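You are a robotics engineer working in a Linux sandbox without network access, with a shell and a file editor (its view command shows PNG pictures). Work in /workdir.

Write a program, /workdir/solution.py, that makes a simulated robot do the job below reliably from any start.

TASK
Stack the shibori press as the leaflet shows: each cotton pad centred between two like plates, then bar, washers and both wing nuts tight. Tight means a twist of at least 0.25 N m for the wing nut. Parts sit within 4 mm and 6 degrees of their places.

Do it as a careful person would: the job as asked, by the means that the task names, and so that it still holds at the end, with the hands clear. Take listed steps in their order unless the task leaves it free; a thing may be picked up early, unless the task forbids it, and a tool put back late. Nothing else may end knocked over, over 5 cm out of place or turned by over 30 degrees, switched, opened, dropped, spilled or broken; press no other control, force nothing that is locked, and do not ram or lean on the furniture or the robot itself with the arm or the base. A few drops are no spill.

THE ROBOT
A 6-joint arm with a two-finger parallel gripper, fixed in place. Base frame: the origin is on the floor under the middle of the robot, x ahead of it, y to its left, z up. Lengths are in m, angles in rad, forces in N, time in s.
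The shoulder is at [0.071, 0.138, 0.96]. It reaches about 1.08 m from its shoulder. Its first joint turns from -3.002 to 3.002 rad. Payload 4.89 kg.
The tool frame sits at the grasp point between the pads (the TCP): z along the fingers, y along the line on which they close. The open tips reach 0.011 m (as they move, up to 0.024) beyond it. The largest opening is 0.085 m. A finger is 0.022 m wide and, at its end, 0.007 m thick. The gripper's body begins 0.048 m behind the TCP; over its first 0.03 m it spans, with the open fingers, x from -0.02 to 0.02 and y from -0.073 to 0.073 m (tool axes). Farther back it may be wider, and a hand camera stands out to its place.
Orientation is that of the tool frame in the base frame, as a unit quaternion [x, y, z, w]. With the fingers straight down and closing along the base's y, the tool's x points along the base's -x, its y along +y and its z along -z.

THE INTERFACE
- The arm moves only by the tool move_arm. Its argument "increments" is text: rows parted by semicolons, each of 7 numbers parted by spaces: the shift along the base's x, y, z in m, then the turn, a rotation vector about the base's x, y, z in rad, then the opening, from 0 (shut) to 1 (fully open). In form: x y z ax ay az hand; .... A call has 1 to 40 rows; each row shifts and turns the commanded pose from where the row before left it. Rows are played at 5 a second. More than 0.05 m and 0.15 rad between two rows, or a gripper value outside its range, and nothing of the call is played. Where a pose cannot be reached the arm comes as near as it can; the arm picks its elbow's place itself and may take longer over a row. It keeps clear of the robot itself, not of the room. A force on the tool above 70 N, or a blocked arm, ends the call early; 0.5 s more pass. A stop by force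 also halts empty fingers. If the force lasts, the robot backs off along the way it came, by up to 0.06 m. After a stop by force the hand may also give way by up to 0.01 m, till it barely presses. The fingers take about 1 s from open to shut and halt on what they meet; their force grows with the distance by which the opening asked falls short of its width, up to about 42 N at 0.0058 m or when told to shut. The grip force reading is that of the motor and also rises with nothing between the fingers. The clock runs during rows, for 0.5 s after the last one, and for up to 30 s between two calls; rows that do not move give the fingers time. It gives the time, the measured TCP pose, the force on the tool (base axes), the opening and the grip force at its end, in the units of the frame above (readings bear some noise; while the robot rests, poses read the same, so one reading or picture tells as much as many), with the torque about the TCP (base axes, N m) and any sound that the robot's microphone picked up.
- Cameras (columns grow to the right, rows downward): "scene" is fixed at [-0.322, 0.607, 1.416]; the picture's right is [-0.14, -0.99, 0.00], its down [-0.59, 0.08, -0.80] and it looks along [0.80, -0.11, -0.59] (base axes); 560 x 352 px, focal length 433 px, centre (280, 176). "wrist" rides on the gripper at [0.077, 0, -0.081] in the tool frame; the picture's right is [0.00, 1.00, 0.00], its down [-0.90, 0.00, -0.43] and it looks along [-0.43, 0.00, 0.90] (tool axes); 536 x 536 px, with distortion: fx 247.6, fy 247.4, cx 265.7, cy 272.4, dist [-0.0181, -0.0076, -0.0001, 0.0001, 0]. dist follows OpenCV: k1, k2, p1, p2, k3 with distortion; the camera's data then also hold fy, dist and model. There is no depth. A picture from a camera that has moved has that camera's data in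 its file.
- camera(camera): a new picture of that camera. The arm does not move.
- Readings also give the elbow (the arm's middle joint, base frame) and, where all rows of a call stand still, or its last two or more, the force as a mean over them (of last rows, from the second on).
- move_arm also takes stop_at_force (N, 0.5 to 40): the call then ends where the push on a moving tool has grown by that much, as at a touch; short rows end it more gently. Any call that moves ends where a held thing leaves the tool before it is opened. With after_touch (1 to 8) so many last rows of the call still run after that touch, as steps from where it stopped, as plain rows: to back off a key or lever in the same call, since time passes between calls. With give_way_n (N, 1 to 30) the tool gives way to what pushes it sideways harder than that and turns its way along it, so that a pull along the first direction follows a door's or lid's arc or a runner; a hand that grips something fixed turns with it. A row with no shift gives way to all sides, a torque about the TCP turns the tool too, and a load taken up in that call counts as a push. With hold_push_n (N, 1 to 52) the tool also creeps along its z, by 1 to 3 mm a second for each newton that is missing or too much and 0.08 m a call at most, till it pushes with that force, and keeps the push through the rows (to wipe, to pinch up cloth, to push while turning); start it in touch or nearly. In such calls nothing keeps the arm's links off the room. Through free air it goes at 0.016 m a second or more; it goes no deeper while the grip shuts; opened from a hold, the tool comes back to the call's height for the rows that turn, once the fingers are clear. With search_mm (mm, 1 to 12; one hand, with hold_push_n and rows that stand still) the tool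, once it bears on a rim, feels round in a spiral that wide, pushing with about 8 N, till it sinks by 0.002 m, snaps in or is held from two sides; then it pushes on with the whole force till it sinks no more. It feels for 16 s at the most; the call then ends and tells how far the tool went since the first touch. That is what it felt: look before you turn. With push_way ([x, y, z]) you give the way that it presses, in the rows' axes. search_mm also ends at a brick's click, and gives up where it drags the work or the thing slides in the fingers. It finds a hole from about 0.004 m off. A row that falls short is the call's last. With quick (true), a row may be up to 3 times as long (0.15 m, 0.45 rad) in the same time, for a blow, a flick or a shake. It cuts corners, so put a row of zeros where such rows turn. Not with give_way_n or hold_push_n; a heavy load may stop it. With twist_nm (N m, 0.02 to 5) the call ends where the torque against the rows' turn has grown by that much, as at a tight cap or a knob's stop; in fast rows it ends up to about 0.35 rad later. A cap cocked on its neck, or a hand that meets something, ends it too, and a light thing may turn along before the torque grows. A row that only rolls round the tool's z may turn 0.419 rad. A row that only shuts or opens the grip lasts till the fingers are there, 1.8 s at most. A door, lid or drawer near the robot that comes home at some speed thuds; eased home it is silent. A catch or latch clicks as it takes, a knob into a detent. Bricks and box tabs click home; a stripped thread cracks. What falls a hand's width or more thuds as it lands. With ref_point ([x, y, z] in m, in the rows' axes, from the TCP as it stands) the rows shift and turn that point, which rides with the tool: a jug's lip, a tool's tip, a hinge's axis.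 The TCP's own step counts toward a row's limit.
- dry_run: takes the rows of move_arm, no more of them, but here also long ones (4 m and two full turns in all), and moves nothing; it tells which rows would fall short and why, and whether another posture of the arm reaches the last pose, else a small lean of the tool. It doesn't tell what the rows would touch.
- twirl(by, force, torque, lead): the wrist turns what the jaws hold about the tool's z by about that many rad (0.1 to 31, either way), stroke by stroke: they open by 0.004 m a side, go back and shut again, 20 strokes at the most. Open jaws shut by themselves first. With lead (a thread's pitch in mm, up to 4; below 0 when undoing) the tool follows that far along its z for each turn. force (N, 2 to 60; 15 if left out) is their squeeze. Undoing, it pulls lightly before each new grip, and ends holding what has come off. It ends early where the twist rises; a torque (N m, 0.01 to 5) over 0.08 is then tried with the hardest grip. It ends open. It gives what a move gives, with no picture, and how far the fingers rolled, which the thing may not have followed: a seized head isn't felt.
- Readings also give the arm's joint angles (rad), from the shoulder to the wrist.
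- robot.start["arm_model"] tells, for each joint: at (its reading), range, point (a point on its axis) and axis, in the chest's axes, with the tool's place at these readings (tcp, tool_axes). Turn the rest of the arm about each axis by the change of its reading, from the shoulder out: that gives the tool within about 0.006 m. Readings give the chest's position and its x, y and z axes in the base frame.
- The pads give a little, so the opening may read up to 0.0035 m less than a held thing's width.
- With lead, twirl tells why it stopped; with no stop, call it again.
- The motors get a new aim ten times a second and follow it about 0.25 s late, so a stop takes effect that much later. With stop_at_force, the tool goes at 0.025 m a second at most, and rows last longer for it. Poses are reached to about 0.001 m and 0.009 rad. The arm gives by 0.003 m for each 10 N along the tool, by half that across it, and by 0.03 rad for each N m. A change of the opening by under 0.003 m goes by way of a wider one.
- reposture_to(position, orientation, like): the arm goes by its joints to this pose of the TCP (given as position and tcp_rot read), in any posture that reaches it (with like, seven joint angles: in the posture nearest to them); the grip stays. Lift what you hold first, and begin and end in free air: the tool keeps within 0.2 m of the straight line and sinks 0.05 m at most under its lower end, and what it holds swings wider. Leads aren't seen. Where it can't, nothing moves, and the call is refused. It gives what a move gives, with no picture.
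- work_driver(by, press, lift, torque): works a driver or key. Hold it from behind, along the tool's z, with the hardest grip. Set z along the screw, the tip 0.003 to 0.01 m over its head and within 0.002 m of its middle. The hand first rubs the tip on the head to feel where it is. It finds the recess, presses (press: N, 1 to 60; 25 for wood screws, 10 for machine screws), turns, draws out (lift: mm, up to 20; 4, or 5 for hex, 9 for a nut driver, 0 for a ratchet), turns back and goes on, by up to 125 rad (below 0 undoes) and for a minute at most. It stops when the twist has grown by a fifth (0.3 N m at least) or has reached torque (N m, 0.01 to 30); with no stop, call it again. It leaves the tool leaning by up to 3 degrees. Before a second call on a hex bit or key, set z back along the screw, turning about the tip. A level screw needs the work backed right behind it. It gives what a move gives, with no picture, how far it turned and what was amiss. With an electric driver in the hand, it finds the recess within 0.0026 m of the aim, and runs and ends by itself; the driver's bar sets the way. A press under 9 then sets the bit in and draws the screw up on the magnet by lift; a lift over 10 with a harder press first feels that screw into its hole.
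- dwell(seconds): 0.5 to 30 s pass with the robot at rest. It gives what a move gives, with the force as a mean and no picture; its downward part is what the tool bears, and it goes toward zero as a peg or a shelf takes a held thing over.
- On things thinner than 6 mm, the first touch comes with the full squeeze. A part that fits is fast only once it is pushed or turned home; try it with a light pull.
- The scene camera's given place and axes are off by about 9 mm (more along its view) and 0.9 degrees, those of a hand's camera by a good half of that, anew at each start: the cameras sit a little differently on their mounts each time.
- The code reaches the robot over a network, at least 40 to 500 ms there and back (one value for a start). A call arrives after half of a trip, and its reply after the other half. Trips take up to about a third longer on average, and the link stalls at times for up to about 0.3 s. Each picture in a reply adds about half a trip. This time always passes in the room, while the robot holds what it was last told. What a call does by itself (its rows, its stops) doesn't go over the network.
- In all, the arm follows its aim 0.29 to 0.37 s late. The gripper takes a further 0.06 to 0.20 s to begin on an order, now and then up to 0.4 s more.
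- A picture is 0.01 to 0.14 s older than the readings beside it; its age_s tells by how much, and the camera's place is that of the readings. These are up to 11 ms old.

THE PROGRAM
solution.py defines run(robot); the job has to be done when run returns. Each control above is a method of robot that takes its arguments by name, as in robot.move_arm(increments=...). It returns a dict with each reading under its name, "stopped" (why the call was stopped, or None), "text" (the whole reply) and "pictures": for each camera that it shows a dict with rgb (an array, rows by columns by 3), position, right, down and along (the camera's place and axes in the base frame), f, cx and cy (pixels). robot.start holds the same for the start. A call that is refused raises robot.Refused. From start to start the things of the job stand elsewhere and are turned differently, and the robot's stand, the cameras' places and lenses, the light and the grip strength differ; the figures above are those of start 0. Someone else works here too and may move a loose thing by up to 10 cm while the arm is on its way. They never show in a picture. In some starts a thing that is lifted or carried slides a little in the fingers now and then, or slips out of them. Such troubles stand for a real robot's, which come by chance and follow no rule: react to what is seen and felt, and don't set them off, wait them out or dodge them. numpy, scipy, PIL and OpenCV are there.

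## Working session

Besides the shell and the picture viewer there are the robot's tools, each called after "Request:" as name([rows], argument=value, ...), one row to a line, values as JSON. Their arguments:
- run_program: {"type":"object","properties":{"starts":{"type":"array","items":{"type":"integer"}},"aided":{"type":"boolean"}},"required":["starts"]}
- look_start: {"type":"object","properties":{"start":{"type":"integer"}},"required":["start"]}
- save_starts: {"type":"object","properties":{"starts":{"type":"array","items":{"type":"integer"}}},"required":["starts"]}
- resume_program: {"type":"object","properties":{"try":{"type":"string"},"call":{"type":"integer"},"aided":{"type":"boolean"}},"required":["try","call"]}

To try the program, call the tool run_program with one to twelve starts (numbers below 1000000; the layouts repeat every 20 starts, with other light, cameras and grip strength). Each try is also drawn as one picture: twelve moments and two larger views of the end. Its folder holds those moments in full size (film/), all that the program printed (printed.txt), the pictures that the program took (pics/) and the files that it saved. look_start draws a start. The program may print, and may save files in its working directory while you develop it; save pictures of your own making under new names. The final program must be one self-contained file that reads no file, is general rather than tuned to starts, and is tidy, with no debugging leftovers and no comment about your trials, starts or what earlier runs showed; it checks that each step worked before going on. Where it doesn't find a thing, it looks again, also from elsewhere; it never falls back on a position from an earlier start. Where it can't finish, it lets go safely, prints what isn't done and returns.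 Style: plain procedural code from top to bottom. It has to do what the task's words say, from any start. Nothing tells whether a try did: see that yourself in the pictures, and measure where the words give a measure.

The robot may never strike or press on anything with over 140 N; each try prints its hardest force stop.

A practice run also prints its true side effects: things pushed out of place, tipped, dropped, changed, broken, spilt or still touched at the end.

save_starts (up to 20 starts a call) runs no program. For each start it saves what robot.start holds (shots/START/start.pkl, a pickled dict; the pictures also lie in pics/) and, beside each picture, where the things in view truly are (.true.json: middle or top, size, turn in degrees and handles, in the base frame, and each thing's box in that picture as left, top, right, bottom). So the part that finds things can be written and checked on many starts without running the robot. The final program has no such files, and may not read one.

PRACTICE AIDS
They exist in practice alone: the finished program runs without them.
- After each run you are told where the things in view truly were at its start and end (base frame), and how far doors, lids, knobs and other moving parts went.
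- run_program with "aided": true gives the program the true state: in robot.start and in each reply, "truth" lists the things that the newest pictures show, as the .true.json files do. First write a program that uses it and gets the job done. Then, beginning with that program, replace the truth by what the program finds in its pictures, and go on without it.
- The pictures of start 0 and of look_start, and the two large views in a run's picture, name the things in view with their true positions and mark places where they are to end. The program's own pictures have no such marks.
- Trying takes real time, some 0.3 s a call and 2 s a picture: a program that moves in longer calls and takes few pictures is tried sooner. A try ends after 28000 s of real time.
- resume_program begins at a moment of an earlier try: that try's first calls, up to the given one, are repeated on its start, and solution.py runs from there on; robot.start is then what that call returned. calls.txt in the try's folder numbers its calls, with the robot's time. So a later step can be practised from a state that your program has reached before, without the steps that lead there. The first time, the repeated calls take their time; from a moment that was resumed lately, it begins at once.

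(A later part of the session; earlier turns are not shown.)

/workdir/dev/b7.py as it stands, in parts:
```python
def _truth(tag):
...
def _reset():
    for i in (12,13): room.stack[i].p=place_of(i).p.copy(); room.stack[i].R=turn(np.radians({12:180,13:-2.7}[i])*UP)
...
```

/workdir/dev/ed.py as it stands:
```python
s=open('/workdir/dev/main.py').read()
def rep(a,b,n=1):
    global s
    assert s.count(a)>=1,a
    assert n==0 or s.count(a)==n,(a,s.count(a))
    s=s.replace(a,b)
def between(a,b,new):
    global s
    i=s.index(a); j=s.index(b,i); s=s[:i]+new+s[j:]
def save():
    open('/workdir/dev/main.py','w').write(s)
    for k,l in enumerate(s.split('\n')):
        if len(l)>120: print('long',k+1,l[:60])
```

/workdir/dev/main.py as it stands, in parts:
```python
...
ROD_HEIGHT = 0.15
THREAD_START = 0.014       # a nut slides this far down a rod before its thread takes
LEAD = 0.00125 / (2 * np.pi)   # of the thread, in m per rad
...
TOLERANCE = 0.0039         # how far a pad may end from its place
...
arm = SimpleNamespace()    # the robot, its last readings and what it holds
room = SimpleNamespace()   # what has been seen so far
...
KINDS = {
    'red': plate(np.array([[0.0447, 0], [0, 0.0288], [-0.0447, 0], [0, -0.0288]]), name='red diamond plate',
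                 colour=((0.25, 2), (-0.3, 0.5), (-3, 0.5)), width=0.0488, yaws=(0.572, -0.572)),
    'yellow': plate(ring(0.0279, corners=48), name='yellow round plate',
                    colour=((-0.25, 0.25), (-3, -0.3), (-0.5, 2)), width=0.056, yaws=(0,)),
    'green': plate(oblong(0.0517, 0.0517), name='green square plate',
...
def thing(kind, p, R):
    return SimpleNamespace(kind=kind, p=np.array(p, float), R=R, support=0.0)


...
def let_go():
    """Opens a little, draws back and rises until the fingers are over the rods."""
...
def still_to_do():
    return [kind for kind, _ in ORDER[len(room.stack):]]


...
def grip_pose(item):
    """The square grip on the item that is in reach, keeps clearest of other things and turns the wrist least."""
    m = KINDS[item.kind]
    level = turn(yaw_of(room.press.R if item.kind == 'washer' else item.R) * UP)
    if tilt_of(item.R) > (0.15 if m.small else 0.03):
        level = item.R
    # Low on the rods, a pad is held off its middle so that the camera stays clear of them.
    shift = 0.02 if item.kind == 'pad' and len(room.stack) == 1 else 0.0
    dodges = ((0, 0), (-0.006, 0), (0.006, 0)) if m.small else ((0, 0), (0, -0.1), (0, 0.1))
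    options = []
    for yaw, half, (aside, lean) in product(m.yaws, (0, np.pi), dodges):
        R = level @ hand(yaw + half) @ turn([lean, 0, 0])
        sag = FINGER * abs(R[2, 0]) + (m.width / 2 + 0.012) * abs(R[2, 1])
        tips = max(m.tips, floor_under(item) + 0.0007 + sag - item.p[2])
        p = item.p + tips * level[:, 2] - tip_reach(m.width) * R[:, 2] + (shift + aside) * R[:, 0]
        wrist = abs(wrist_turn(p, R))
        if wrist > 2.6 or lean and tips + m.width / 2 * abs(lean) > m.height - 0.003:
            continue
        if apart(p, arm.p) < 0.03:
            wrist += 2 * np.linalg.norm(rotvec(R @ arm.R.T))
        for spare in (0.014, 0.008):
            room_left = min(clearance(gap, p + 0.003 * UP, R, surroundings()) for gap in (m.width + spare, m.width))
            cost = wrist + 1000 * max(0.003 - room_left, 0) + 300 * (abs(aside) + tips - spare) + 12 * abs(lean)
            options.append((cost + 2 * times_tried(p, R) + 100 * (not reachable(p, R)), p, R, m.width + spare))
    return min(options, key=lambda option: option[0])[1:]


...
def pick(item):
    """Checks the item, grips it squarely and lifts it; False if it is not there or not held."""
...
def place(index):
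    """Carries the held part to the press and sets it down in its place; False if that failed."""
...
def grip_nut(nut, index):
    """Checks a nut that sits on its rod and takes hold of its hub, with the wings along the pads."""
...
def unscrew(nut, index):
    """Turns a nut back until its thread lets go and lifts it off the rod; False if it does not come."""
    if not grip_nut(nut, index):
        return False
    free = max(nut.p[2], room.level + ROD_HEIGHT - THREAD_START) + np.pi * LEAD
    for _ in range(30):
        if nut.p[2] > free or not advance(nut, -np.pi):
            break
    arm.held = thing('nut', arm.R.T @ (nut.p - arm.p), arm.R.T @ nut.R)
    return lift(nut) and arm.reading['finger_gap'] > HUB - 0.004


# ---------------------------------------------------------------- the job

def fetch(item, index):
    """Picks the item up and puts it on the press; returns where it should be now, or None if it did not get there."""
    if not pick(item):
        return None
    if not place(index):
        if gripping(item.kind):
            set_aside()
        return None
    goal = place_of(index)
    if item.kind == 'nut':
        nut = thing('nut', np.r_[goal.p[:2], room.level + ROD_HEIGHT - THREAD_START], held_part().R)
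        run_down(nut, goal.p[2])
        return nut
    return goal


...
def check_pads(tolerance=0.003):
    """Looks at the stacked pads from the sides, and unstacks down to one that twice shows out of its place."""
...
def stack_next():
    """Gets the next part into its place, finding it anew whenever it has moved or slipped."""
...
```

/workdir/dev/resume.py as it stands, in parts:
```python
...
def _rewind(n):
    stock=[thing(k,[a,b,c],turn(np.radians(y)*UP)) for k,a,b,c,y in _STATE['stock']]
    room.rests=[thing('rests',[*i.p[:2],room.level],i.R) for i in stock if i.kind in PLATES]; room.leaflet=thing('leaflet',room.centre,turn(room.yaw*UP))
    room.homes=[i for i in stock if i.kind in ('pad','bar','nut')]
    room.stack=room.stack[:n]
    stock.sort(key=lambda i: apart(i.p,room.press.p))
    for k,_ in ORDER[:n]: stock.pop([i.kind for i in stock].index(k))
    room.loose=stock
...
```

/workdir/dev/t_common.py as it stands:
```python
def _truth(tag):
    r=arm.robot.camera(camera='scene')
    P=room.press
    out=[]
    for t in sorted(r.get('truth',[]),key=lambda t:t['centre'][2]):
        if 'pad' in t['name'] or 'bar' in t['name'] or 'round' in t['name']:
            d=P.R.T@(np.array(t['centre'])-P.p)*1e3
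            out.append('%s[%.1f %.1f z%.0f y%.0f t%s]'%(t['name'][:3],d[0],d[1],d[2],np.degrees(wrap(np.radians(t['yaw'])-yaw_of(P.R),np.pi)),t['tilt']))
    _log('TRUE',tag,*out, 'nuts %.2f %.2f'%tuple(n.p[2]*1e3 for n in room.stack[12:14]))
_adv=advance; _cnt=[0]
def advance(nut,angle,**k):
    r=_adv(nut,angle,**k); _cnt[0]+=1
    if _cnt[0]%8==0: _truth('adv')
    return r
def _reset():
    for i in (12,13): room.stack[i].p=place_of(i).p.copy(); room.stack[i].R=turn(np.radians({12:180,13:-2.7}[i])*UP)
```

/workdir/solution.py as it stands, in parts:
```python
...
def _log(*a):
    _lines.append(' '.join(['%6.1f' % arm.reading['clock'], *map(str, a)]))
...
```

```bash
cd /workdir; awk '$1>1440 && $1<1562' runs/040_start77/log.txt | cut -c1-170; echo; awk '$1>1864 && $1<2000' runs/040_start77/log.txt | cut -c1-200
```

```text
1449.9 regrip None p[473.7 428.9 909.8] F[ 1.2  0.4 -0.2] M[-0.01, -0.03, 0.01] gap14.8 
1460.1 regrip None p[473.8 428.8 910.8] F[-0.4 -0.7  0.1] M[-0.04, 0.03, 0.02] gap14.7 
1470.3 regrip None p[473.9 428.5 911.7] F[0.9 0.7 0.5] M[0.02, -0.02, -0.03] gap15.0 
1473.2    roll 3.14 w1.57 p[473.7 428.9 912.4] F[-3.1 -1.  -2.1] M[0.02, 0.02, 0.0] gap15.0 
1480.9 regrip None p[473.5 429.3 913.6] F[-0.4 -0.3  0.3] M[0.02, 0.01, 0.0] gap14.9 
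1491.1 regrip None p[473.7 428.9 913.8] F[-2.7 -2.2  0.4] M[-0.04, 0.08, -0.02] gap14.7 
1501.2 regrip None p[474.2 428.8 915.7] F[-1.  -0.8 -0.8] M[0.01, -0.02, -0.02] gap14.5 
1511.6 regrip None p[473.9 428.8 919.2] F[-1.7 -0.4  4.5] M[0.05, -0.02, -0.02] gap7.4 
1512.9 unscrew False p[473.9 428.8 919.2] F[-0.5  0.3 -0.4] M[0.08, 0.0, -0.03] gap7.4 stopped in row 3: the force on the tool changed by as much a
1523.0    pic 11
1523.0    conf nut(473.7 429.2 884.1 y-63.8 t0.0 s0.75) True
1523.0 inspect 13 nut(473.7 429.2 884.1 y-63.8 t0.0 s0.75) (array([-0.1,  0.1, -0. ]), True)
1525.0    pic 12
1525.0    conf nut(473.8 429.4 884.1 y-64.0 t0.0 s0.76) True
1525.0 inspect 13 nut(473.8 429.4 884.1 y-64.0 t0.0 s0.76) (array([-0.3,  0.1, -0. ]), True)
1535.8    settle [ 0.2 -0.4 -0.2] [ 0.1 -0.1  0. ] p[473.4 429.5 911.8] F[-0.3 -0.3 -0.3] M[-0.01, 0.01, 0.01] gap51.2 
1537.9 grip_nut True p[473.5 429.6 911.9] F[0.8 0.3 0.2] M[0.02, -0.01, -0.03] gap16.2 
1545.1 regrip None p[474.1 428.2 911.5] F[1.1 0.8 0.9] M[0.0, -0.05, 0.04] gap16.1 
1555.3 regrip None p[473.4 428.4 912.5] F[ 1.4  0.7 -0.1] M[0.02, -0.01, 0.0] gap16.0 
1560.8 unscrew True p[474.2 428.5 953.7] F[-0.1 -0.2 -0.3] M[-0.03, 0.01, 0.03] gap16.0 

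1881.0    pic 30
1881.0    conf washer(473.9 429.3 874.4 y-41.8 t0.0 s0.50) True
1884.7    settle [-0.3 -0.6 -0.1] [0.2 0.2 0.1] p[474.2 429.9 905.3] F[-0.8 -0.2 -0.4] M[0.03, 0.02, 0.01] gap38.3 
1887.4    settle [ 0.2 -0.1  0.8] [-0.3  0.   0.1] p[473.7 429.4 896.9] F[0.2 0.1 0.7] M[0.02, -0.04, 0.02] gap38.3 
1889.0    lower True p[473.3 428.8 896. ] F[0.2 0.6 1.3] M[0.03, -0.01, -0.01] gap38.3 stopped in row 5: the force on the tool changed by as much a
1901.9 PICK FAILED washer(473.7 430.2 874.4 y-45.0 t0.0 s0.62) p[472.9 428.3 898.7] F[ 3.  -2.7  2.8] M[-0.05, -0.08, 0.03] gap7.7  none
1910.2    pic 31
1910.2    conf washer(473.2 429.7 874.4 y-41.4 t0.0 s0.66) True
1910.2 inspect 11 washer(473.2 429.7 874.4 y-41.4 t0.0 s0.66) (array([ 0.7, -0.3, -0. ]), True)
1915.0    pic 32
1915.0    conf washer(473.2 429.5 874.4 y-45.4 t0.0 s0.48) True
1918.6    settle [-0.3 -0.3  0.4] [0.3 0.  0.1] p[473.5 429.8 904.8] F[-0.4 -0.3 -0.3] M[-0.01, -0.04, -0.02] gap38.4 
1921.2    settle [-0.2  0.2  0.3] [-0.3  0.1  0.1] p[473.4 429.3 897.4] F[-0.2 -0.3  0.3] M[0.0, -0.02, -0.03] gap38.4 
1923.0    lower False p[473.3 430.1 893.5] F[0.3 1.1 0.4] M[0.0, -0.01, 0.0] gap38.4 
1927.4 PICK FAILED washer(473.7 430.2 874.4 y-45.0 t0.0 s0.62) p[473.4 429.9 893.6] F[0.5 0.1 0.3] M[-0.02, 0.01, -0.03] gap36.3  none
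1934.3    pic 33
1934.3    conf washer(473.0 429.3 874.4 y-51.4 t0.0 s0.68) True
1934.3 inspect 11 washer(473.0 429.3 874.4 y-51.4 t0.0 s0.68) (array([ 1.1, -0.2, -0. ]), True)
1940.0    pic 34
1940.0    conf washer(472.8 429.3 874.4 y-47.3 t0.0 s0.42) False
1940.0    conf washer(472.7 429.3 874.4 y-38.8 t0.0 s0.42) False
1944.3    pic 35
1948.2    pic 36
1948.2    conf washer(473.1 429.5 874.4 y-48.0 t0.0 s0.75) True
1956.5    settle [0.6 0.4 0.3] [ 0.1  0.2 -0. ] p[472.5 429.1 904.9] F[ 0.5 -0.4 -0.2] M[0.0, 0.03, -0.02] gap38.7 
1958.0    settle [ 0.1 -0.2  0.4] [ 0.1 -0.2 -0. ] p[473.  429.7 897.3] F[-0.3  0.4 -0.8] M[-0.01, 0.01, 0.04] gap38.7 
1959.7    lower True p[473.1 430.6 896. ] F[ 0.1 -0.3  1.2] M[0.02, -0.03, -0.01] gap38.7 stopped in row 5: the force on the tool changed by as much a
1973.5 PICK FAILED washer(473.7 430.2 874.4 y-45.0 t0.0 s0.62) p[473.4 429.9 898.5] F[1.9 0.  6.3] M[-0.01, 0.0, 0.03] gap7.6  none
1980.7    pic 37
1980.7    conf washer(474.0 429.1 874.4 y-47.8 t0.0 s0.69) True
1980.7 inspect 11 washer(474.0 429.1 874.4 y-47.8 t0.0 s0.69) (array([ 0.9,  0.8, -0. ]), True)
1985.8    pic 38
1985.8    conf washer(474.2 429.0 874.4 y-47.8 t0.0 s0.47) True
1989.4    settle [ 0.6 -0.1  0.5] [ 0.3 -0.2 -0.1] p[473.6 429.1 904.7] F[-0.5  0.   0. ] M[0.0, -0.03, -0.01] gap38.0 
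1992.1    settle [-0.6 -0.4  0.1] [ 0.1  0.2 -0.1] p[474.8 429.4 897.6] F[-0.5 -0.1  0.3] M[0.0, -0.04, -0.01] gap38.0 
1993.8    lower False p[473.2 428.1 892.9] F[ 1.  -0.1 -0.6] M[0.02, 0.03, 0.01] gap38.0 
1998.3 PICK FAILED washer(473.7 430.2 874.4 y-45.0 t0.0 s0.62) p[473.1 428.  893. ] F[ 0.3  0.  -0.4] M[-0.01, -0.01, -0.02] gap36.3  none
```

```bash
cd /workdir/dev; cat > e5.py <<'E'
from ed import *
between('''    if not grip_nut(nut, index):
        return False
    free = max''','''    arm.held = thing('nut', arm.R.T @ (nut.p - arm.p)''','''    free = max(nut.p[2], room.level + ROD_HEIGHT - THREAD_START) + np.pi * LEAD
    for stroke_number in range(30):
        # The hand climbs a little on the hub with each stroke, so it is set anew now and then.
        if stroke_number % 4 == 0:
            let_go()
            if not grip_nut(nut, index):
                return False
        if not advance(nut, -np.pi) or nut.p[2] > free:
            break
''')
rep('''        for spare in (0.014, 0.008):
''','''        for spare in spares:
''')
rep('''    dodges = ((0, 0), (-0.006, 0)''','''    # Around a washer on the bar, the fingertips must come down within the bar's width.
    spares = (0.006,) if item.kind == 'washer' and item.p[2] > room.level + ROD_HEIGHT / 2 else (0.014, 0.008)
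    dodges = ((0, 0), (-0.006, 0)''')
save()
E
python3 e5.py; cat t_common.py > b7.py; cat >> b7.py <<'E'
advance=_adv
_to=take_off
def take_off():
    _to(); _log('LOOSE',*map(_t,room.loose))
_pip=pad_in_place; _once=[2]
def pad_in_place(i,v,t):
    if i==4 and _once[0]:
        _once[0]-=1; return False
    return _pip(i,v,t)
def body():
    global run_down
    _rewind(14); _reset(); _truth('start')
    if not check_pads(TOLERANCE):
        run_down=lambda *a: None
        for _ in range(12):
            if still_to_do(): stack_next()
    _truth('end')
E
sed -i 's/n.p\[2\]\*1e3 for n in room.stack\[12:14\]))/([n.p[2]*1e3 for n in room.stack[12:14]]+[0,0])[:2]))/' b7.py
python3 resume.py 037_start77 b7.py; python3 -c "import ast;ast.parse(open('/workdir/solution.py').read())"; grep -n -A18 "^def unscrew" main.py
```

```text
1516:def unscrew(nut, index):
1517-    """Turns a nut back until its thread lets go and lifts it off the rod; False if it does not come."""
1518-    free = max(nut.p[2], room.level + ROD_HEIGHT - THREAD_START) + np.pi * LEAD
1519-    for stroke_number in range(30):
1520-        # The hand climbs a little on the hub with each stroke, so it is set anew now and then.
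1521-        if stroke_number % 4 == 0:
1522-            let_go()
1523-            if not grip_nut(nut, index):
1524-                return False
1525-        if not advance(nut, -np.pi) or nut.p[2] > free:
1526-            break
1527-    arm.held = thing('nut', arm.R.T @ (nut.p - arm.p), arm.R.T @ nut.R)
1528-    return lift(nut) and arm.reading['finger_gap'] > HUB - 0.004
1529-
1530-
1531-# ---------------------------------------------------------------- the job
1532-
1533-def fetch(item, index):
1534-    """Picks the item up and puts it on the press; returns where it should be now, or None if it did not get there."""
```

Request:
resume_program(try="037_start77", call=533, aided=true)

```text
start 77: the program ran to its end; ended at 2903 s after 781 calls; force stops 0; side effects: none; picture: runs/041_start77/film.png
truly, at the start (base frame, m): press base middle [0.506, 0.491, 0.824], turned 63.0 degrees; red diamond plate middle [0.288, 0.62, 0.762], turned -45.0 degrees; pleated cotton pad middle [0.625, 0.126, 0.756], turned -135.0 degrees; red diamond plate middle [0.525, 0.235, 0.762], turned -45.0 degrees; yellow round plate middle [0.362, 0.695, 0.762], turned -45.0 degrees; pleated cotton pad middle [0.709, 0.21, 0.756], turned -135.0 degrees; yellow round plate middle [0.674, 0.384, 0.762], turned -45.0 degrees; green square plate middle [0.214, 0.546, 0.762], turned -45.0 degrees; pleated cotton pad middle [0.792, 0.293, 0.756], turned -135.0 degrees; green square plate middle [0.599, 0.309, 0.762], turned -45.0 degrees; clamp bar middle [0.377, 0.398, 0.756], turned -45.0 degrees; steel washer middle [0.108, 0.645, 0.759], turned 135.0 degrees; steel washer middle [0.157, 0.695, 0.759], turned 135.0 degrees; wing nut middle [0.21, 0.748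, 0.759], turned 135.0 degrees; wing nut middle [0.26, 0.797, 0.759], turned 135.0 degrees; press board middle [0.449, 0.47, 0.751], turned -45.0 degrees
truly, at the end (base frame, m): press base middle [0.506, 0.491, 0.824], turned 63.0 degrees; red diamond plate middle [0.506, 0.491, 0.775], turned -117.0 degrees; pleated cotton pad middle [0.505, 0.49, 0.845], turned -116.0 degrees; red diamond plate middle [0.506, 0.49, 0.797], turned 63.0 degrees; yellow round plate middle [0.507, 0.491, 0.826], turned -117.0 degrees; pleated cotton pad middle [0.506, 0.492, 0.786], turned -117.0 degrees; yellow round plate middle [0.506, 0.492, 0.805], turned 63.0 degrees; green square plate middle [0.506, 0.49, 0.856], turned -117.0 degrees; pleated cotton pad middle [0.506, 0.491, 0.815], turned -117.0 degrees; green square plate middle [0.505, 0.491, 0.834], turned 63.0 degrees; clamp bar middle [0.505, 0.491, 0.867], turned 63.0 degrees; steel washer middle [0.474, 0.429, 0.876], turned 89.0 degrees; steel washer middle [0.537, 0.553, 0.876], turned 133.0 degrees; wing nut middle [0.537, 0.554, 0.895], turned 39.0 degrees; wing nut middle [0.474, 0.429, 0.895], turned 33.0 degrees; press board middle [0.449, 0.47, 0.751], turned -45.0 degrees
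[]
end 2902.2 ['1730.9 PICK FAILED washe']
```

```bash
cd /workdir; grep -v -E "roll|regrip|settle|conf |pic |lower|twist|lumps|LOOSE|  at |entered|held" runs/041_start77/log.txt | sed -e 's/yel\[[^]]*\] //g' | cut -c1-160; grep LOOSE runs/041_start77/log.txt | tail -1
```

```text
1147.0 TRUE start ple[0.2 0.8 z38 y-0 t0] ple[0.2 0.8 z68 y-0 t0] ple[-0.7 0.4 z98 y-0 t0] cla[-0.3 1.7 z120 y-0 t0] nuts 877.44 877.44
1159.8   pad_in_place 1 True
1159.8   PADS [0.4 0. ] -0.6 s0.52 [-0.   0.1] -0.1 s0.52 [ 0.  -0.2] -0.3 s0.57
1159.8   pad_in_place 4 False
1159.8   pad_in_place 7 True
1175.9   pad_in_place 4 False
1179.6 inspect 13 nut(473.5 429.1 877.4 y-2.6 t0.0 s0.80) (array([ 0.1, -0.1, -0. ]), True)
1192.1 grip_nut True p[473.3 428.7 905.2] F[ 0.7 -1.7  0.1] M[-0.06, 0.01, -0.01] gap15.8 
1234.7 inspect 13 nut(473.8 429.1 879.8 y-56.1 t0.0 s0.79) (array([-0.1,  0.1, -0. ]), True)
1246.7 grip_nut True p[473.3 429.4 907. ] F[1.  0.3 0. ] M[0.04, -0.03, -0.02] gap15.7 
1297.2 inspect 13 nut(473.5 429.1 882.3 y-57.1 t0.0 s0.81) (array([ 0. , -0.1,  0. ]), True)
1309.7 grip_nut True p[473.5 429.1 909.4] F[0.1 1.3 0.3] M[0.04, -0.03, 0.02] gap16.4 
1359.2 inspect 13 nut(473.3 429.3 884.8 y123.8 t0.0 s0.80) (array([-0.1, -0.4, -0. ]), True)
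1371.9 grip_nut True p[473.7 429.3 912.6] F[-0.3 -0.3  0.2] M[-0.01, 0.01, -0.01] gap16.0 
1384.6 unscrew True p[475.  429.5 953.6] F[ 0.   0.  -0.1] M[-0.02, 0.01, 0.02] gap16.1 
1401.3 set_aside None p[208.5 747.4 776.7] F[ 0.  -0.3  0.3] M[0.0, 0.01, 0.01] gap40.6 
1416.5 inspect 13 None None
1430.9   EXAMINE nut [207.1 745.4 952.2] 15 nut(209.6 748.5 748.4 y43.3 t0.0 s0.64) []
1430.9 take_off 13
1444.8 inspect 12 nut(537.1 553.7 877.4 y179.8 t0.0 s0.78) (array([ 0.2,  0.1, -0. ]), True)
1455.8 grip_nut True p[537.1 553.5 905. ] F[ 0.1 -2.3  0.2] M[-0.04, 0.06, -0.03] gap16.1 
1497.4 inspect 12 nut(537.4 554.2 879.8 y129.4 t0.0 s0.78) (array([-0.4,  0.1, -0. ]), True)
1514.5 grip_nut True p[536.8 554.2 907.5] F[ 2.1  1.1 -0.2] M[-0.01, -0.01, -0.02] gap16.1 
1564.6 inspect 12 nut(537.0 554.0 882.3 y128.9 t0.0 s0.79) (array([-0.1, -0.1,  0. ]), True)
1575.3 grip_nut True p[536.9 553.9 909.7] F[-0.4 -0.6 -0.2] M[-0.03, 0.03, 0.02] gap16.2 
1624.9 inspect 12 nut(537.8 554.2 884.8 y126.4 t0.0 s0.81) (array([-0.6,  0.5, -0. ]), True)
1638.0 grip_nut True p[537.  553.9 912.7] F[ 0.6 -0.2  0.4] M[0.05, 0.0, -0.01] gap15.6 
1650.5 unscrew True p[535.5 554.2 954.4] F[-0.2  0.4 -0.3] M[0.03, 0.02, -0.02] gap16.0 
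1666.6 set_aside None p[262.  799.  783.7] F[ 0.8 -0.1  0.1] M[0.01, 0.0, -0.01] gap40.8 
1682.2 inspect 12 None None
1696.1   EXAMINE nut [261.  798.5 955.3] 26 nut(261.4 799.0 754.6 y43.2 t43.1 s0.57) []
1696.1 take_off 12
1730.9 PICK FAILED washer(473.7 430.2 874.4 y-45.0 t0.0 s0.62) p[472.7 431.7 898.1] F[-2.6  3.7  2.9] M[0.07, 0.03, -0.01] gap13.9  none
1738.9 inspect 11 washer(474.3 429.1 874.4 y-40.1 t0.0 s0.68) (array([ 0.7,  1. , -0. ]), True)
1761.7 pick washer(473.7 430.2 874.4 y-45.0 t0.0 s0.62) p[474.4 429.2 953.9] F[ 0.3  0.9 -0.4] M[0.04, -0.01, -0.01] gap22.1  [-0.9  0.  21.8] rot[0. 0. 0.]
1777.8 set_aside None p[522.3 235.5 774. ] F[-0.2  0.1  0.3] M[0.02, 0.02, -0.01] gap47.3 
1792.9 inspect 11 None None
1805.8   EXAMINE washer [523.9 235.  953.1] 36 washer(522.5 235.5 748.4 y-41.2 t0.0 s0.69) []
1805.8 take_off 11
1830.7 pick washer(536.3 553.6 874.4 y-119.5 t0.0 s0.66) p[537.8 554.7 952.9] F[-0.5 -0.6 -0.3] M[-0.01, 0.02, 0.01] gap23.6  [ 0.2  0.  22.8] rot[0. 0. 0.]
1846.8 set_aside None p[210.8 543.8 773.2] F[-0.2  0.2  0.2] M[0.02, -0.03, -0.02] gap47.8 
1861.3 inspect 10 None None
1874.8   EXAMINE washer [210.9 544.3 951.9] 44 washer(210.4 543.1 748.4 y-44.7 t0.0 s0.66) []
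1874.8 take_off 10
1902.0 pick bar(505.9 490.9 860.4 y-117.2 t0.0 s0.95) p[504.9 490.7 951.7] F[ 1.3  0.1 -0.2] M[0.01, 0.01, -0.01] gap36.1  [-0.6  0.  25.2] rot[  -0.   -0. -180
1919.3 set_aside None p[377.1 396.9 774.2] F[-0.3 -0.5  0.4] M[0.02, 0.01, -0.01] gap60.8 
1935.5 inspect 9 None None
1949.1   EXAMINE bar [375.8 396.6 955. ] 52 bar(377.0 396.1 748.4 y-45.0 t0.0 s0.78) []
1949.1 take_off 9
1982.6 pick green(505.5 490.8 852.4 y63.1 t0.0 s0.94) p[506.8 492.8 953.6] F[ 0.3  0.2 -1.1] M[0.03, -0.03, 0.02] gap51.9  [ 0.7 -0.  21.8] rot[ 0.  0. -0.]
1998.5 set_aside None p[286.3 624.3 779.8] F[0.1 0.4 0. ] M[-0.01, -0.01, -0.01] gap76.7 
2013.9 inspect 8 None None
2027.6   EXAMINE green [286.8 623.7 954. ] 60 green(287.4 623.4 757.4 y-45.2 t0.0 s0.77) []
2027.6 take_off 8
2063.9 pick pad(504.7 490.9 838.4 y-117.0 t0.0 s0.82) p[505.1 491.5 954. ] F[ 0.4 -0.4  0. ] M[0.02, 0.01, -0.01] gap56.1  [ 0.1 -0.  22.3] rot[  0.   0. 180.]
2080.5 set_aside None p[627.9 127.4 771.6] F[-0.8  0.3  1.3] M[0.0, 0.02, 0.05] gap80.8 
2095.6 inspect 7 None None
2109.6   EXAMINE pad [627.  129.5 954. ] 68 pad(627.5 127.2 748.4 y45.0 t0.0 s0.72) []
2109.6 take_off 7
2140.6 pick green(506.4 491.8 830.4 y62.7 t0.0 s0.90) p[505.3 491.1 952.3] F[ 0.2  0.2 -0.6] M[0.02, 0.0, -0.01] gap51.8  [-0.2 -0.  21.5] rot[0. 0. 0.]
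2157.6 set_aside None p[672.4 384.1 779.4] F[ 0.5  0.4 -0.4] M[-0.02, 0.0, 0.0] gap76.8 
2173.4 inspect 6 None None
2187.0   EXAMINE green [673.5 384.5 950.7] 76 green(671.9 383.7 757.4 y-45.3 t0.0 s0.80) []
2187.0 take_off 6
2228.0 pick yellow(505.0 492.9 822.4 y-117.2 t0.0 s1.01) p[505.1 494.  953.2] F[-0.2  0.  -1.9] M[-0.01, -0.01, -0.01] gap56.1  [ 0.3  0.  21.1] rot[  0.   0. 1
2243.7 set_aside None p[360.4 697.8 778.5] F[ 0.1 -0.2  0.2] M[0.02, -0.02, -0.01] gap81.6 
2259.0 inspect 5 None None
2272.5   EXAMINE yellow [361.7 697.2 954.1] 84 yellow(361.0 697.5 757.4 y-45.0 t0.0 s0.85) []
2272.5 take_off 5
2293.7   EXAMINE pad [505.3 491.5 748.4] 88 pad(505.5 492.0 808.4 y-116.7 t0.0 s0.74) ['pad(505.5 491.9 808.7 y-116.7 t0.3 s0.76)']
2293.7 check_pads False 4
2328.4 pick yellow(361.0 697.5 757.4 y-45.0 t0.0 s0.85) p[359.9 698.4 800.1] F[ 0.2 -0.2 -0.1] M[-0.04, 0.03, 0.0] gap56.0  [-0. -0. 21.] rot[  0.   0. 180.]
2347.8 place 5 p[506.7 491.5 843.1] F[-0.8 -0.3  3.7] M[-0.02, 0.03, -0.03] gap56.0  z-goal -0.3
2355.1 inspect 5 yellow(506.5 491.6 822.4 y63.0 t0.0 s1.03) (array([-0.7,  1. , -0. ]), True)
2383.8 pick green(671.9 383.7 757.4 y-45.3 t0.0 s0.80) p[672.1 383.6 798. ] F[ 0.1  0.2 -0.9] M[0.04, -0.03, 0.0] gap52.0  [ 0.3 -0.  21.3] rot[0. 0. 0.]
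2408.4 place 6 p[505.2 491.6 851.5] F[-0.8 -0.6  2.4] M[0.01, -0.03, 0.0] gap52.0 stopped in row 22: the force on the tool changed by as much  z-goal -0.2
2415.3 inspect 6 green(505.1 491.3 830.4 y-117.0 t0.0 s0.94) (array([ 0.3, -0.1, -0. ]), True)
2442.5 pick pad(627.5 127.2 748.4 y45.0 t0.0 s0.72) p[628.4 127.4 790.5] F[-0.1  0.2 -0.2] M[-0.03, 0.01, 0.0] gap56.0  [ 0.5  0.  22.1] rot[ 0.  0. -0.]
2455.7 place 7 p[506.7 492.7 859.7] F[-1.3 -0.4  4.6] M[0.02, -0.01, -0.01] gap56.0  z-goal -0.8
2463.1 inspect 7 pad(505.8 491.9 838.4 y-117.1 t0.0 s0.81) (array([-0.5,  0.2, -0. ]), True)
2491.6 pick green(287.4 623.4 757.4 y-45.2 t0.0 s0.77) p[289.1 624.9 797.3] F[-0.5  0.2 -0.9] M[0.0, 0.04, 0.04] gap52.0  [ 0.1  0.  21.5] rot[  0.   0. 180.]
2513.5 place 8 p[507.  491.9 873.4] F[-0.6 -0.6  3.5] M[-0.06, -0.03, -0.06] gap52.0  z-goal -0.5
2520.7 inspect 8 green(506.3 491.4 852.4 y-117.0 t0.0 s0.90) (array([-0.4,  0.9, -0. ]), True)
2548.9 pick bar(377.0 396.1 748.4 y-45.0 t0.0 s0.78) p[376.4 397.  793. ] F[-0.6  0.   0.1] M[0.02, -0.03, -0.03] gap36.0  [-0.1  0.  25.5] rot[ 0.  0. -0.]
2571.5 place 9 p[505.  490.  885.1] F[0.8 1.  0.9] M[-0.01, -0.02, -0.02] gap36.0 stopped in row 12: the force on the tool changed by as much  z-goal 0.4
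2578.2 inspect 9 bar(505.0 490.1 860.4 y-116.8 t0.0 s0.93) (array([1.5, 0.3, 0. ]), True)
2591.0   pad_in_place 1 True
2591.0   PADS [-0.1 -0.6] -0.3 s0.54 [-0.4 -0.1] -0.3 s0.56 [-0.6  0.1] 0.1 s0.64
2591.0   pad_in_place 4 True
2591.0   pad_in_place 7 True
2591.0 check_pads True 10
2621.8 pick washer(210.4 543.1 748.4 y-44.7 t0.0 s0.66) p[210.3 544.4 790.9] F[0.6 0.7 0. ] M[0.03, 0.01, -0.02] gap23.6  [-0.7 -0.  24.5] rot[0. 0. 0.]
2653.6 place 10 p[537.7 555.1 896.1] F[4.8 6.2 3. ] M[0.1, -0.06, 0.02] gap21.9  z-goal -2.8
2661.0 inspect 10 washer(536.9 553.4 874.4 y-120.4 t0.0 s0.67) (array([ 0.5,  0.1, -0. ]), True)
2689.2 pick washer(522.5 235.5 748.4 y-41.2 t0.0 s0.69) p[522.9 235.7 792.8] F[ 0.9 -1.2 -0.4] M[0.0, -0.02, -0.03] gap22.5  [ 0.8  0.  24.7] rot[0. 0. 0.]
2703.3 place 11 p[474.  429.  897.5] F[0.  1.4 1.6] M[0.02, -0.02, 0.01] gap22.5 stopped in row 7: the force on the tool changed by as much a z-goal -1.6
2710.2 inspect 11 washer(473.7 429.0 874.4 y-39.3 t0.0 s0.68) (array([ 0.1,  0.2, -0. ]), True)
2710.2   clearest 939 (32, array([265.6, 802.8, 775.6]), array([-21.4, -20.4, -95.5]))
2727.1   reach_in True p[264.9 802.2 775.7] F[-0.4  0.1  0.6] M[0.03, 0.0, 0.01] gap32.5 
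2757.1 set_aside None p[205.8 538.4 775.5] F[-0.2 -0.4  0.6] M[-0.01, -0.01, 0.04] gap40.5 
2757.1 shift_aside None p[205.8 538.4 775.5] F[-0.2 -0.4  0.6] M[-0.01, -0.01, 0.04] gap40.5 
2774.4   EXAMINE nut [197.4 528.3 954.9] 117 nut(213.9 546.1 748.4 y-136.3 t0.0 s0.65) []
2810.7 pick nut(213.9 546.1 748.4 y-136.3 t0.0 s0.65) p[214.9 547.5 801.2] F[-0.3 -0.4  0.3] M[0.03, -0.02, 0.01] gap38.7  [-0.5  0.  33.5] rot[ 0.  0. 90.]
2840.5 inspect 12 nut(537.2 554.1 884.4 y-141.4 t0.0 s0.69) (array([-0.2, -0. , -0. ]), True)
2876.3 pick nut(209.6 748.5 748.4 y43.3 t0.0 s0.64) p[208.9 748.5 801.2] F[ 0.   0.6 -0.4] M[0.03, -0.02, -0.01] gap38.2  [ 0.2  0.  32.9] rot[  0.   0. -90.]
2894.2 place 13 p[473.5 429.8 917.3] F[-3.7  0.2  0.5] M[-0.06, -0.01, 0.04] gap38.2 stopped in row 4: the force on the tool changed by as much a z-goal 7.0
2902.2 inspect 13 nut(473.7 429.6 884.4 y33.0 t0.0 s0.69) (array([-0.5, -0.1, -0. ]), True)
2902.2 TRUE end ple[-0.7 0.4 z38 y-0 t0] ple[0.2 0.8 z67 y-0 t0] ple[1.5 0.4 z97 y1 t0] cla[0.6 -0.1 z119 y-0 t0] nuts 884.44 884.44
2272.5 LOOSE yellow(361.0 697.5 757.4 y-45.0 t0.0 s0.85) green(671.9 383.7 757.4 y-45.3 t0.0 s0.80) pad(627.5 127.2 748.4 y45.0 t0.0 s0.72) green(287.4 623.4 757.4 y-45.2 t0.0 s0.77) bar(377.0 396.1 748.4 y-45.0 t0.0 s0.78) washer(210.4 543.1 748.4 y-44.7 t0.0 s0.66) washer(522.5 235.5 748.4 y-41.2 t0.0 s0.69) nut(261.4 799.0 754.6 y43.2 t43.1 s0.57) nut(209.6 748.5 748.4 y43.3 t0.0 s0.64)
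```

```bash
cd /workdir/dev; cp main.py main_v9.py; python3 -m pyflakes main.py 2>&1 | head; awk 'length>120{print FILENAME": "FNR}' main.py; python3 - <<'E'
import ast,re
src=open('/workdir/dev/main.py').read()
t=ast.parse(src)
names=[n.name for n in t.body if isinstance(n,ast.FunctionDef)]+[x.id for n in t.body if isinstance(n,ast.Assign) for x in n.targets if isinstance(x,ast.Name)]
for n in t.body:
    if isinstance(n,(ast.Import,ast.ImportFrom)): names+=[a.asname or a.name for a in n.names]
for n in names:
    if len(re.findall(r'\b'+n+r'\b',src))<2: print('unused',n)
for f in ast.walk(t):
    if isinstance(f,ast.FunctionDef):
        st={x.id for x in ast.walk(f) if isinstance(x,ast.Name) and isinstance(x.ctx,ast.Store)}|{a.arg for a in f.args.args}
        ld={x.id for x in ast.walk(f) if isinstance(x,ast.Name) and isinstance(x.ctx,ast.Load)}
        if st-ld-{'_'}: print(f.name,st-ld-{'_'})
E
grep -n -i -E "print|open\(|truth|pickle|start [0-9]|debug|trial" main.py; sed -n '/^def take_off/,$p' main.py
```

```text
python3.13: No module named pyflakes
1658:        print('The press is stacked and both wing nuts are tight.')
1661:        print('Not done: %s. Still to do: %s.' % (trouble, ', '.join(left + ['tightening the wing nuts'])))
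def take_off():
    """Takes the uppermost part off the press and lays it aside."""
    item = room.stack.pop()
    for attempt in range(4):
        if unscrew(item, len(room.stack)) if item.kind == 'nut' else pick(item):
            set_aside([home for home in room.homes if home.kind == item.kind])
        let_go()
        spot = arm.p
        if not inspect(item):
            return examine(item.kind, spot, [], attempt)
    raise RuntimeError('the %s could not be taken off again' % KINDS[item.kind].name)


def check_pads(tolerance=0.003):
    """Looks at the stacked pads from the sides, and unstacks down to one that twice shows out of its place."""
    suspects = [index for index, item in enumerate(room.stack) if item.kind == 'pad']
    for round_number in range(2):
        if suspects:
            views = views_around(room.press.p, round_number)
            if not press_unmoved(views[0], room.stack):
                find_press(views, room.stack)
            suspects = [index for index in suspects if not pad_in_place(index, views, tolerance)]
    if suspects:
        while len(room.stack) > suspects[0] + 1:
            take_off()
        examine('pad', room.press.p, [room.stack.pop()], 0)
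    return not suspects


def stack_next():
    """Gets the next part into its place, finding it anew whenever it has moved or slipped."""
    index = len(room.stack)
    kind, spots, arm.tried = ORDER[index][0], [], []
    for attempt in range(12):
        if missing(kind):
            find_again(kind, attempt)
        item = next((item for item in room.loose if item.kind == kind), None)
        if not item or missing(kind) and attempt < 3:
            continue
        on_press = apart(item.p, room.press.p) < 0.1 and item.p[2] > room.level + SLAB_HEIGHT / 2
        if attempt and not on_press and not KINDS[kind].small and not check_pads():
            return
        room.loose = [other for other in room.loose if other is not item]
        if not arrived(item, place_of(index)):
            failures = sum(apart(item.p, spot) < 0.005 for spot in spots)
            spots.append(item.p)
            goal = None
            if lies_badly(item) or failures > (2 if KINDS[kind].small else 1):
                shift_aside(item)
            elif on_press and pad_on_top():
                if pick(item):
                    set_aside()
            else:
                goal = fetch(item, index)
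            let_go()
            item = inspect(goal) if goal else None
        if item and arrived(item, place_of(index)):
            room.stack.append(item)
            if kind == 'bar':
                check_pads()
            return
        examine(kind, arm.p, [item] if item else [], attempt)
    raise RuntimeError('the %s could not be put in its place' % KINDS[kind].name)


def run(robot):
    vars(arm).update(robot=robot, gap=FULL_GAP, held=None, tried=[])
    vars(room).update(mount=np.zeros(6), grey=None, press=None, level=None, stack=[], loose=[])
    note(robot.start)
    measure_arm(robot.start)
    arm.eye = arm.R.T @ (np.array(robot.start['pictures']['wrist']['position']) - arm.p)
    try:
        find_bench()
        views = calibrate()
        find_press(views, [])
        take_stock(views)
        for _ in range(3 * len(ORDER)):
            stack_next()
            if not still_to_do():
                tighten_both()
                if check_pads(TOLERANCE):
                    break
        else:
            raise RuntimeError('a pad keeps shifting')
        print('The press is stacked and both wing nuts are tight.')
    except (RuntimeError, robot.Refused) as trouble:
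        left = [KINDS[kind].name for kind in still_to_do()]
        print('Not done: %s. Still to do: %s.' % (trouble, ', '.join(left + ['tightening the wing nuts'])))
    if room.level is not None:
        if arm.held and gripping(arm.held.kind) and held_part().p[2] > room.level + ROD_HEIGHT:
            set_aside()
        let_go()
        move((arm.p + 0.08 * UP, arm.R))
```

```bash
cd /workdir/dev; cat > e6.py <<'E'
from ed import *
rep('''        if unscrew(item, len(room.stack)) if item.kind == 'nut' else pick(item):
''','''        held = unscrew(item, len(room.stack)) if item.kind == 'nut' else pick(item)
        if held:
''')
rep('''    if not pick(item):
        return None
    if not place(index):
''','''    if not pick(item):
        print('The %s was not there or not gripped; looking for it again.' % KINDS[item.kind].name)
        return None
    if not place(index):
        print('The %s slipped or did not go on; looking for it again.' % KINDS[item.kind].name)
''')
rep('''    if suspects:
        while len(room.stack) > suspects[0] + 1:
''','''    if suspects:
        print('A pad is out of its place; unstacking down to it.')
        while len(room.stack) > suspects[0] + 1:
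''')
save()
E
python3 e6.py; cp main.py main_v10.py; cp main.py ../solution.py; cd ..; python3 -c "import solution; print('ok')"; rm -rf __pycache__
```

```text
ok
```

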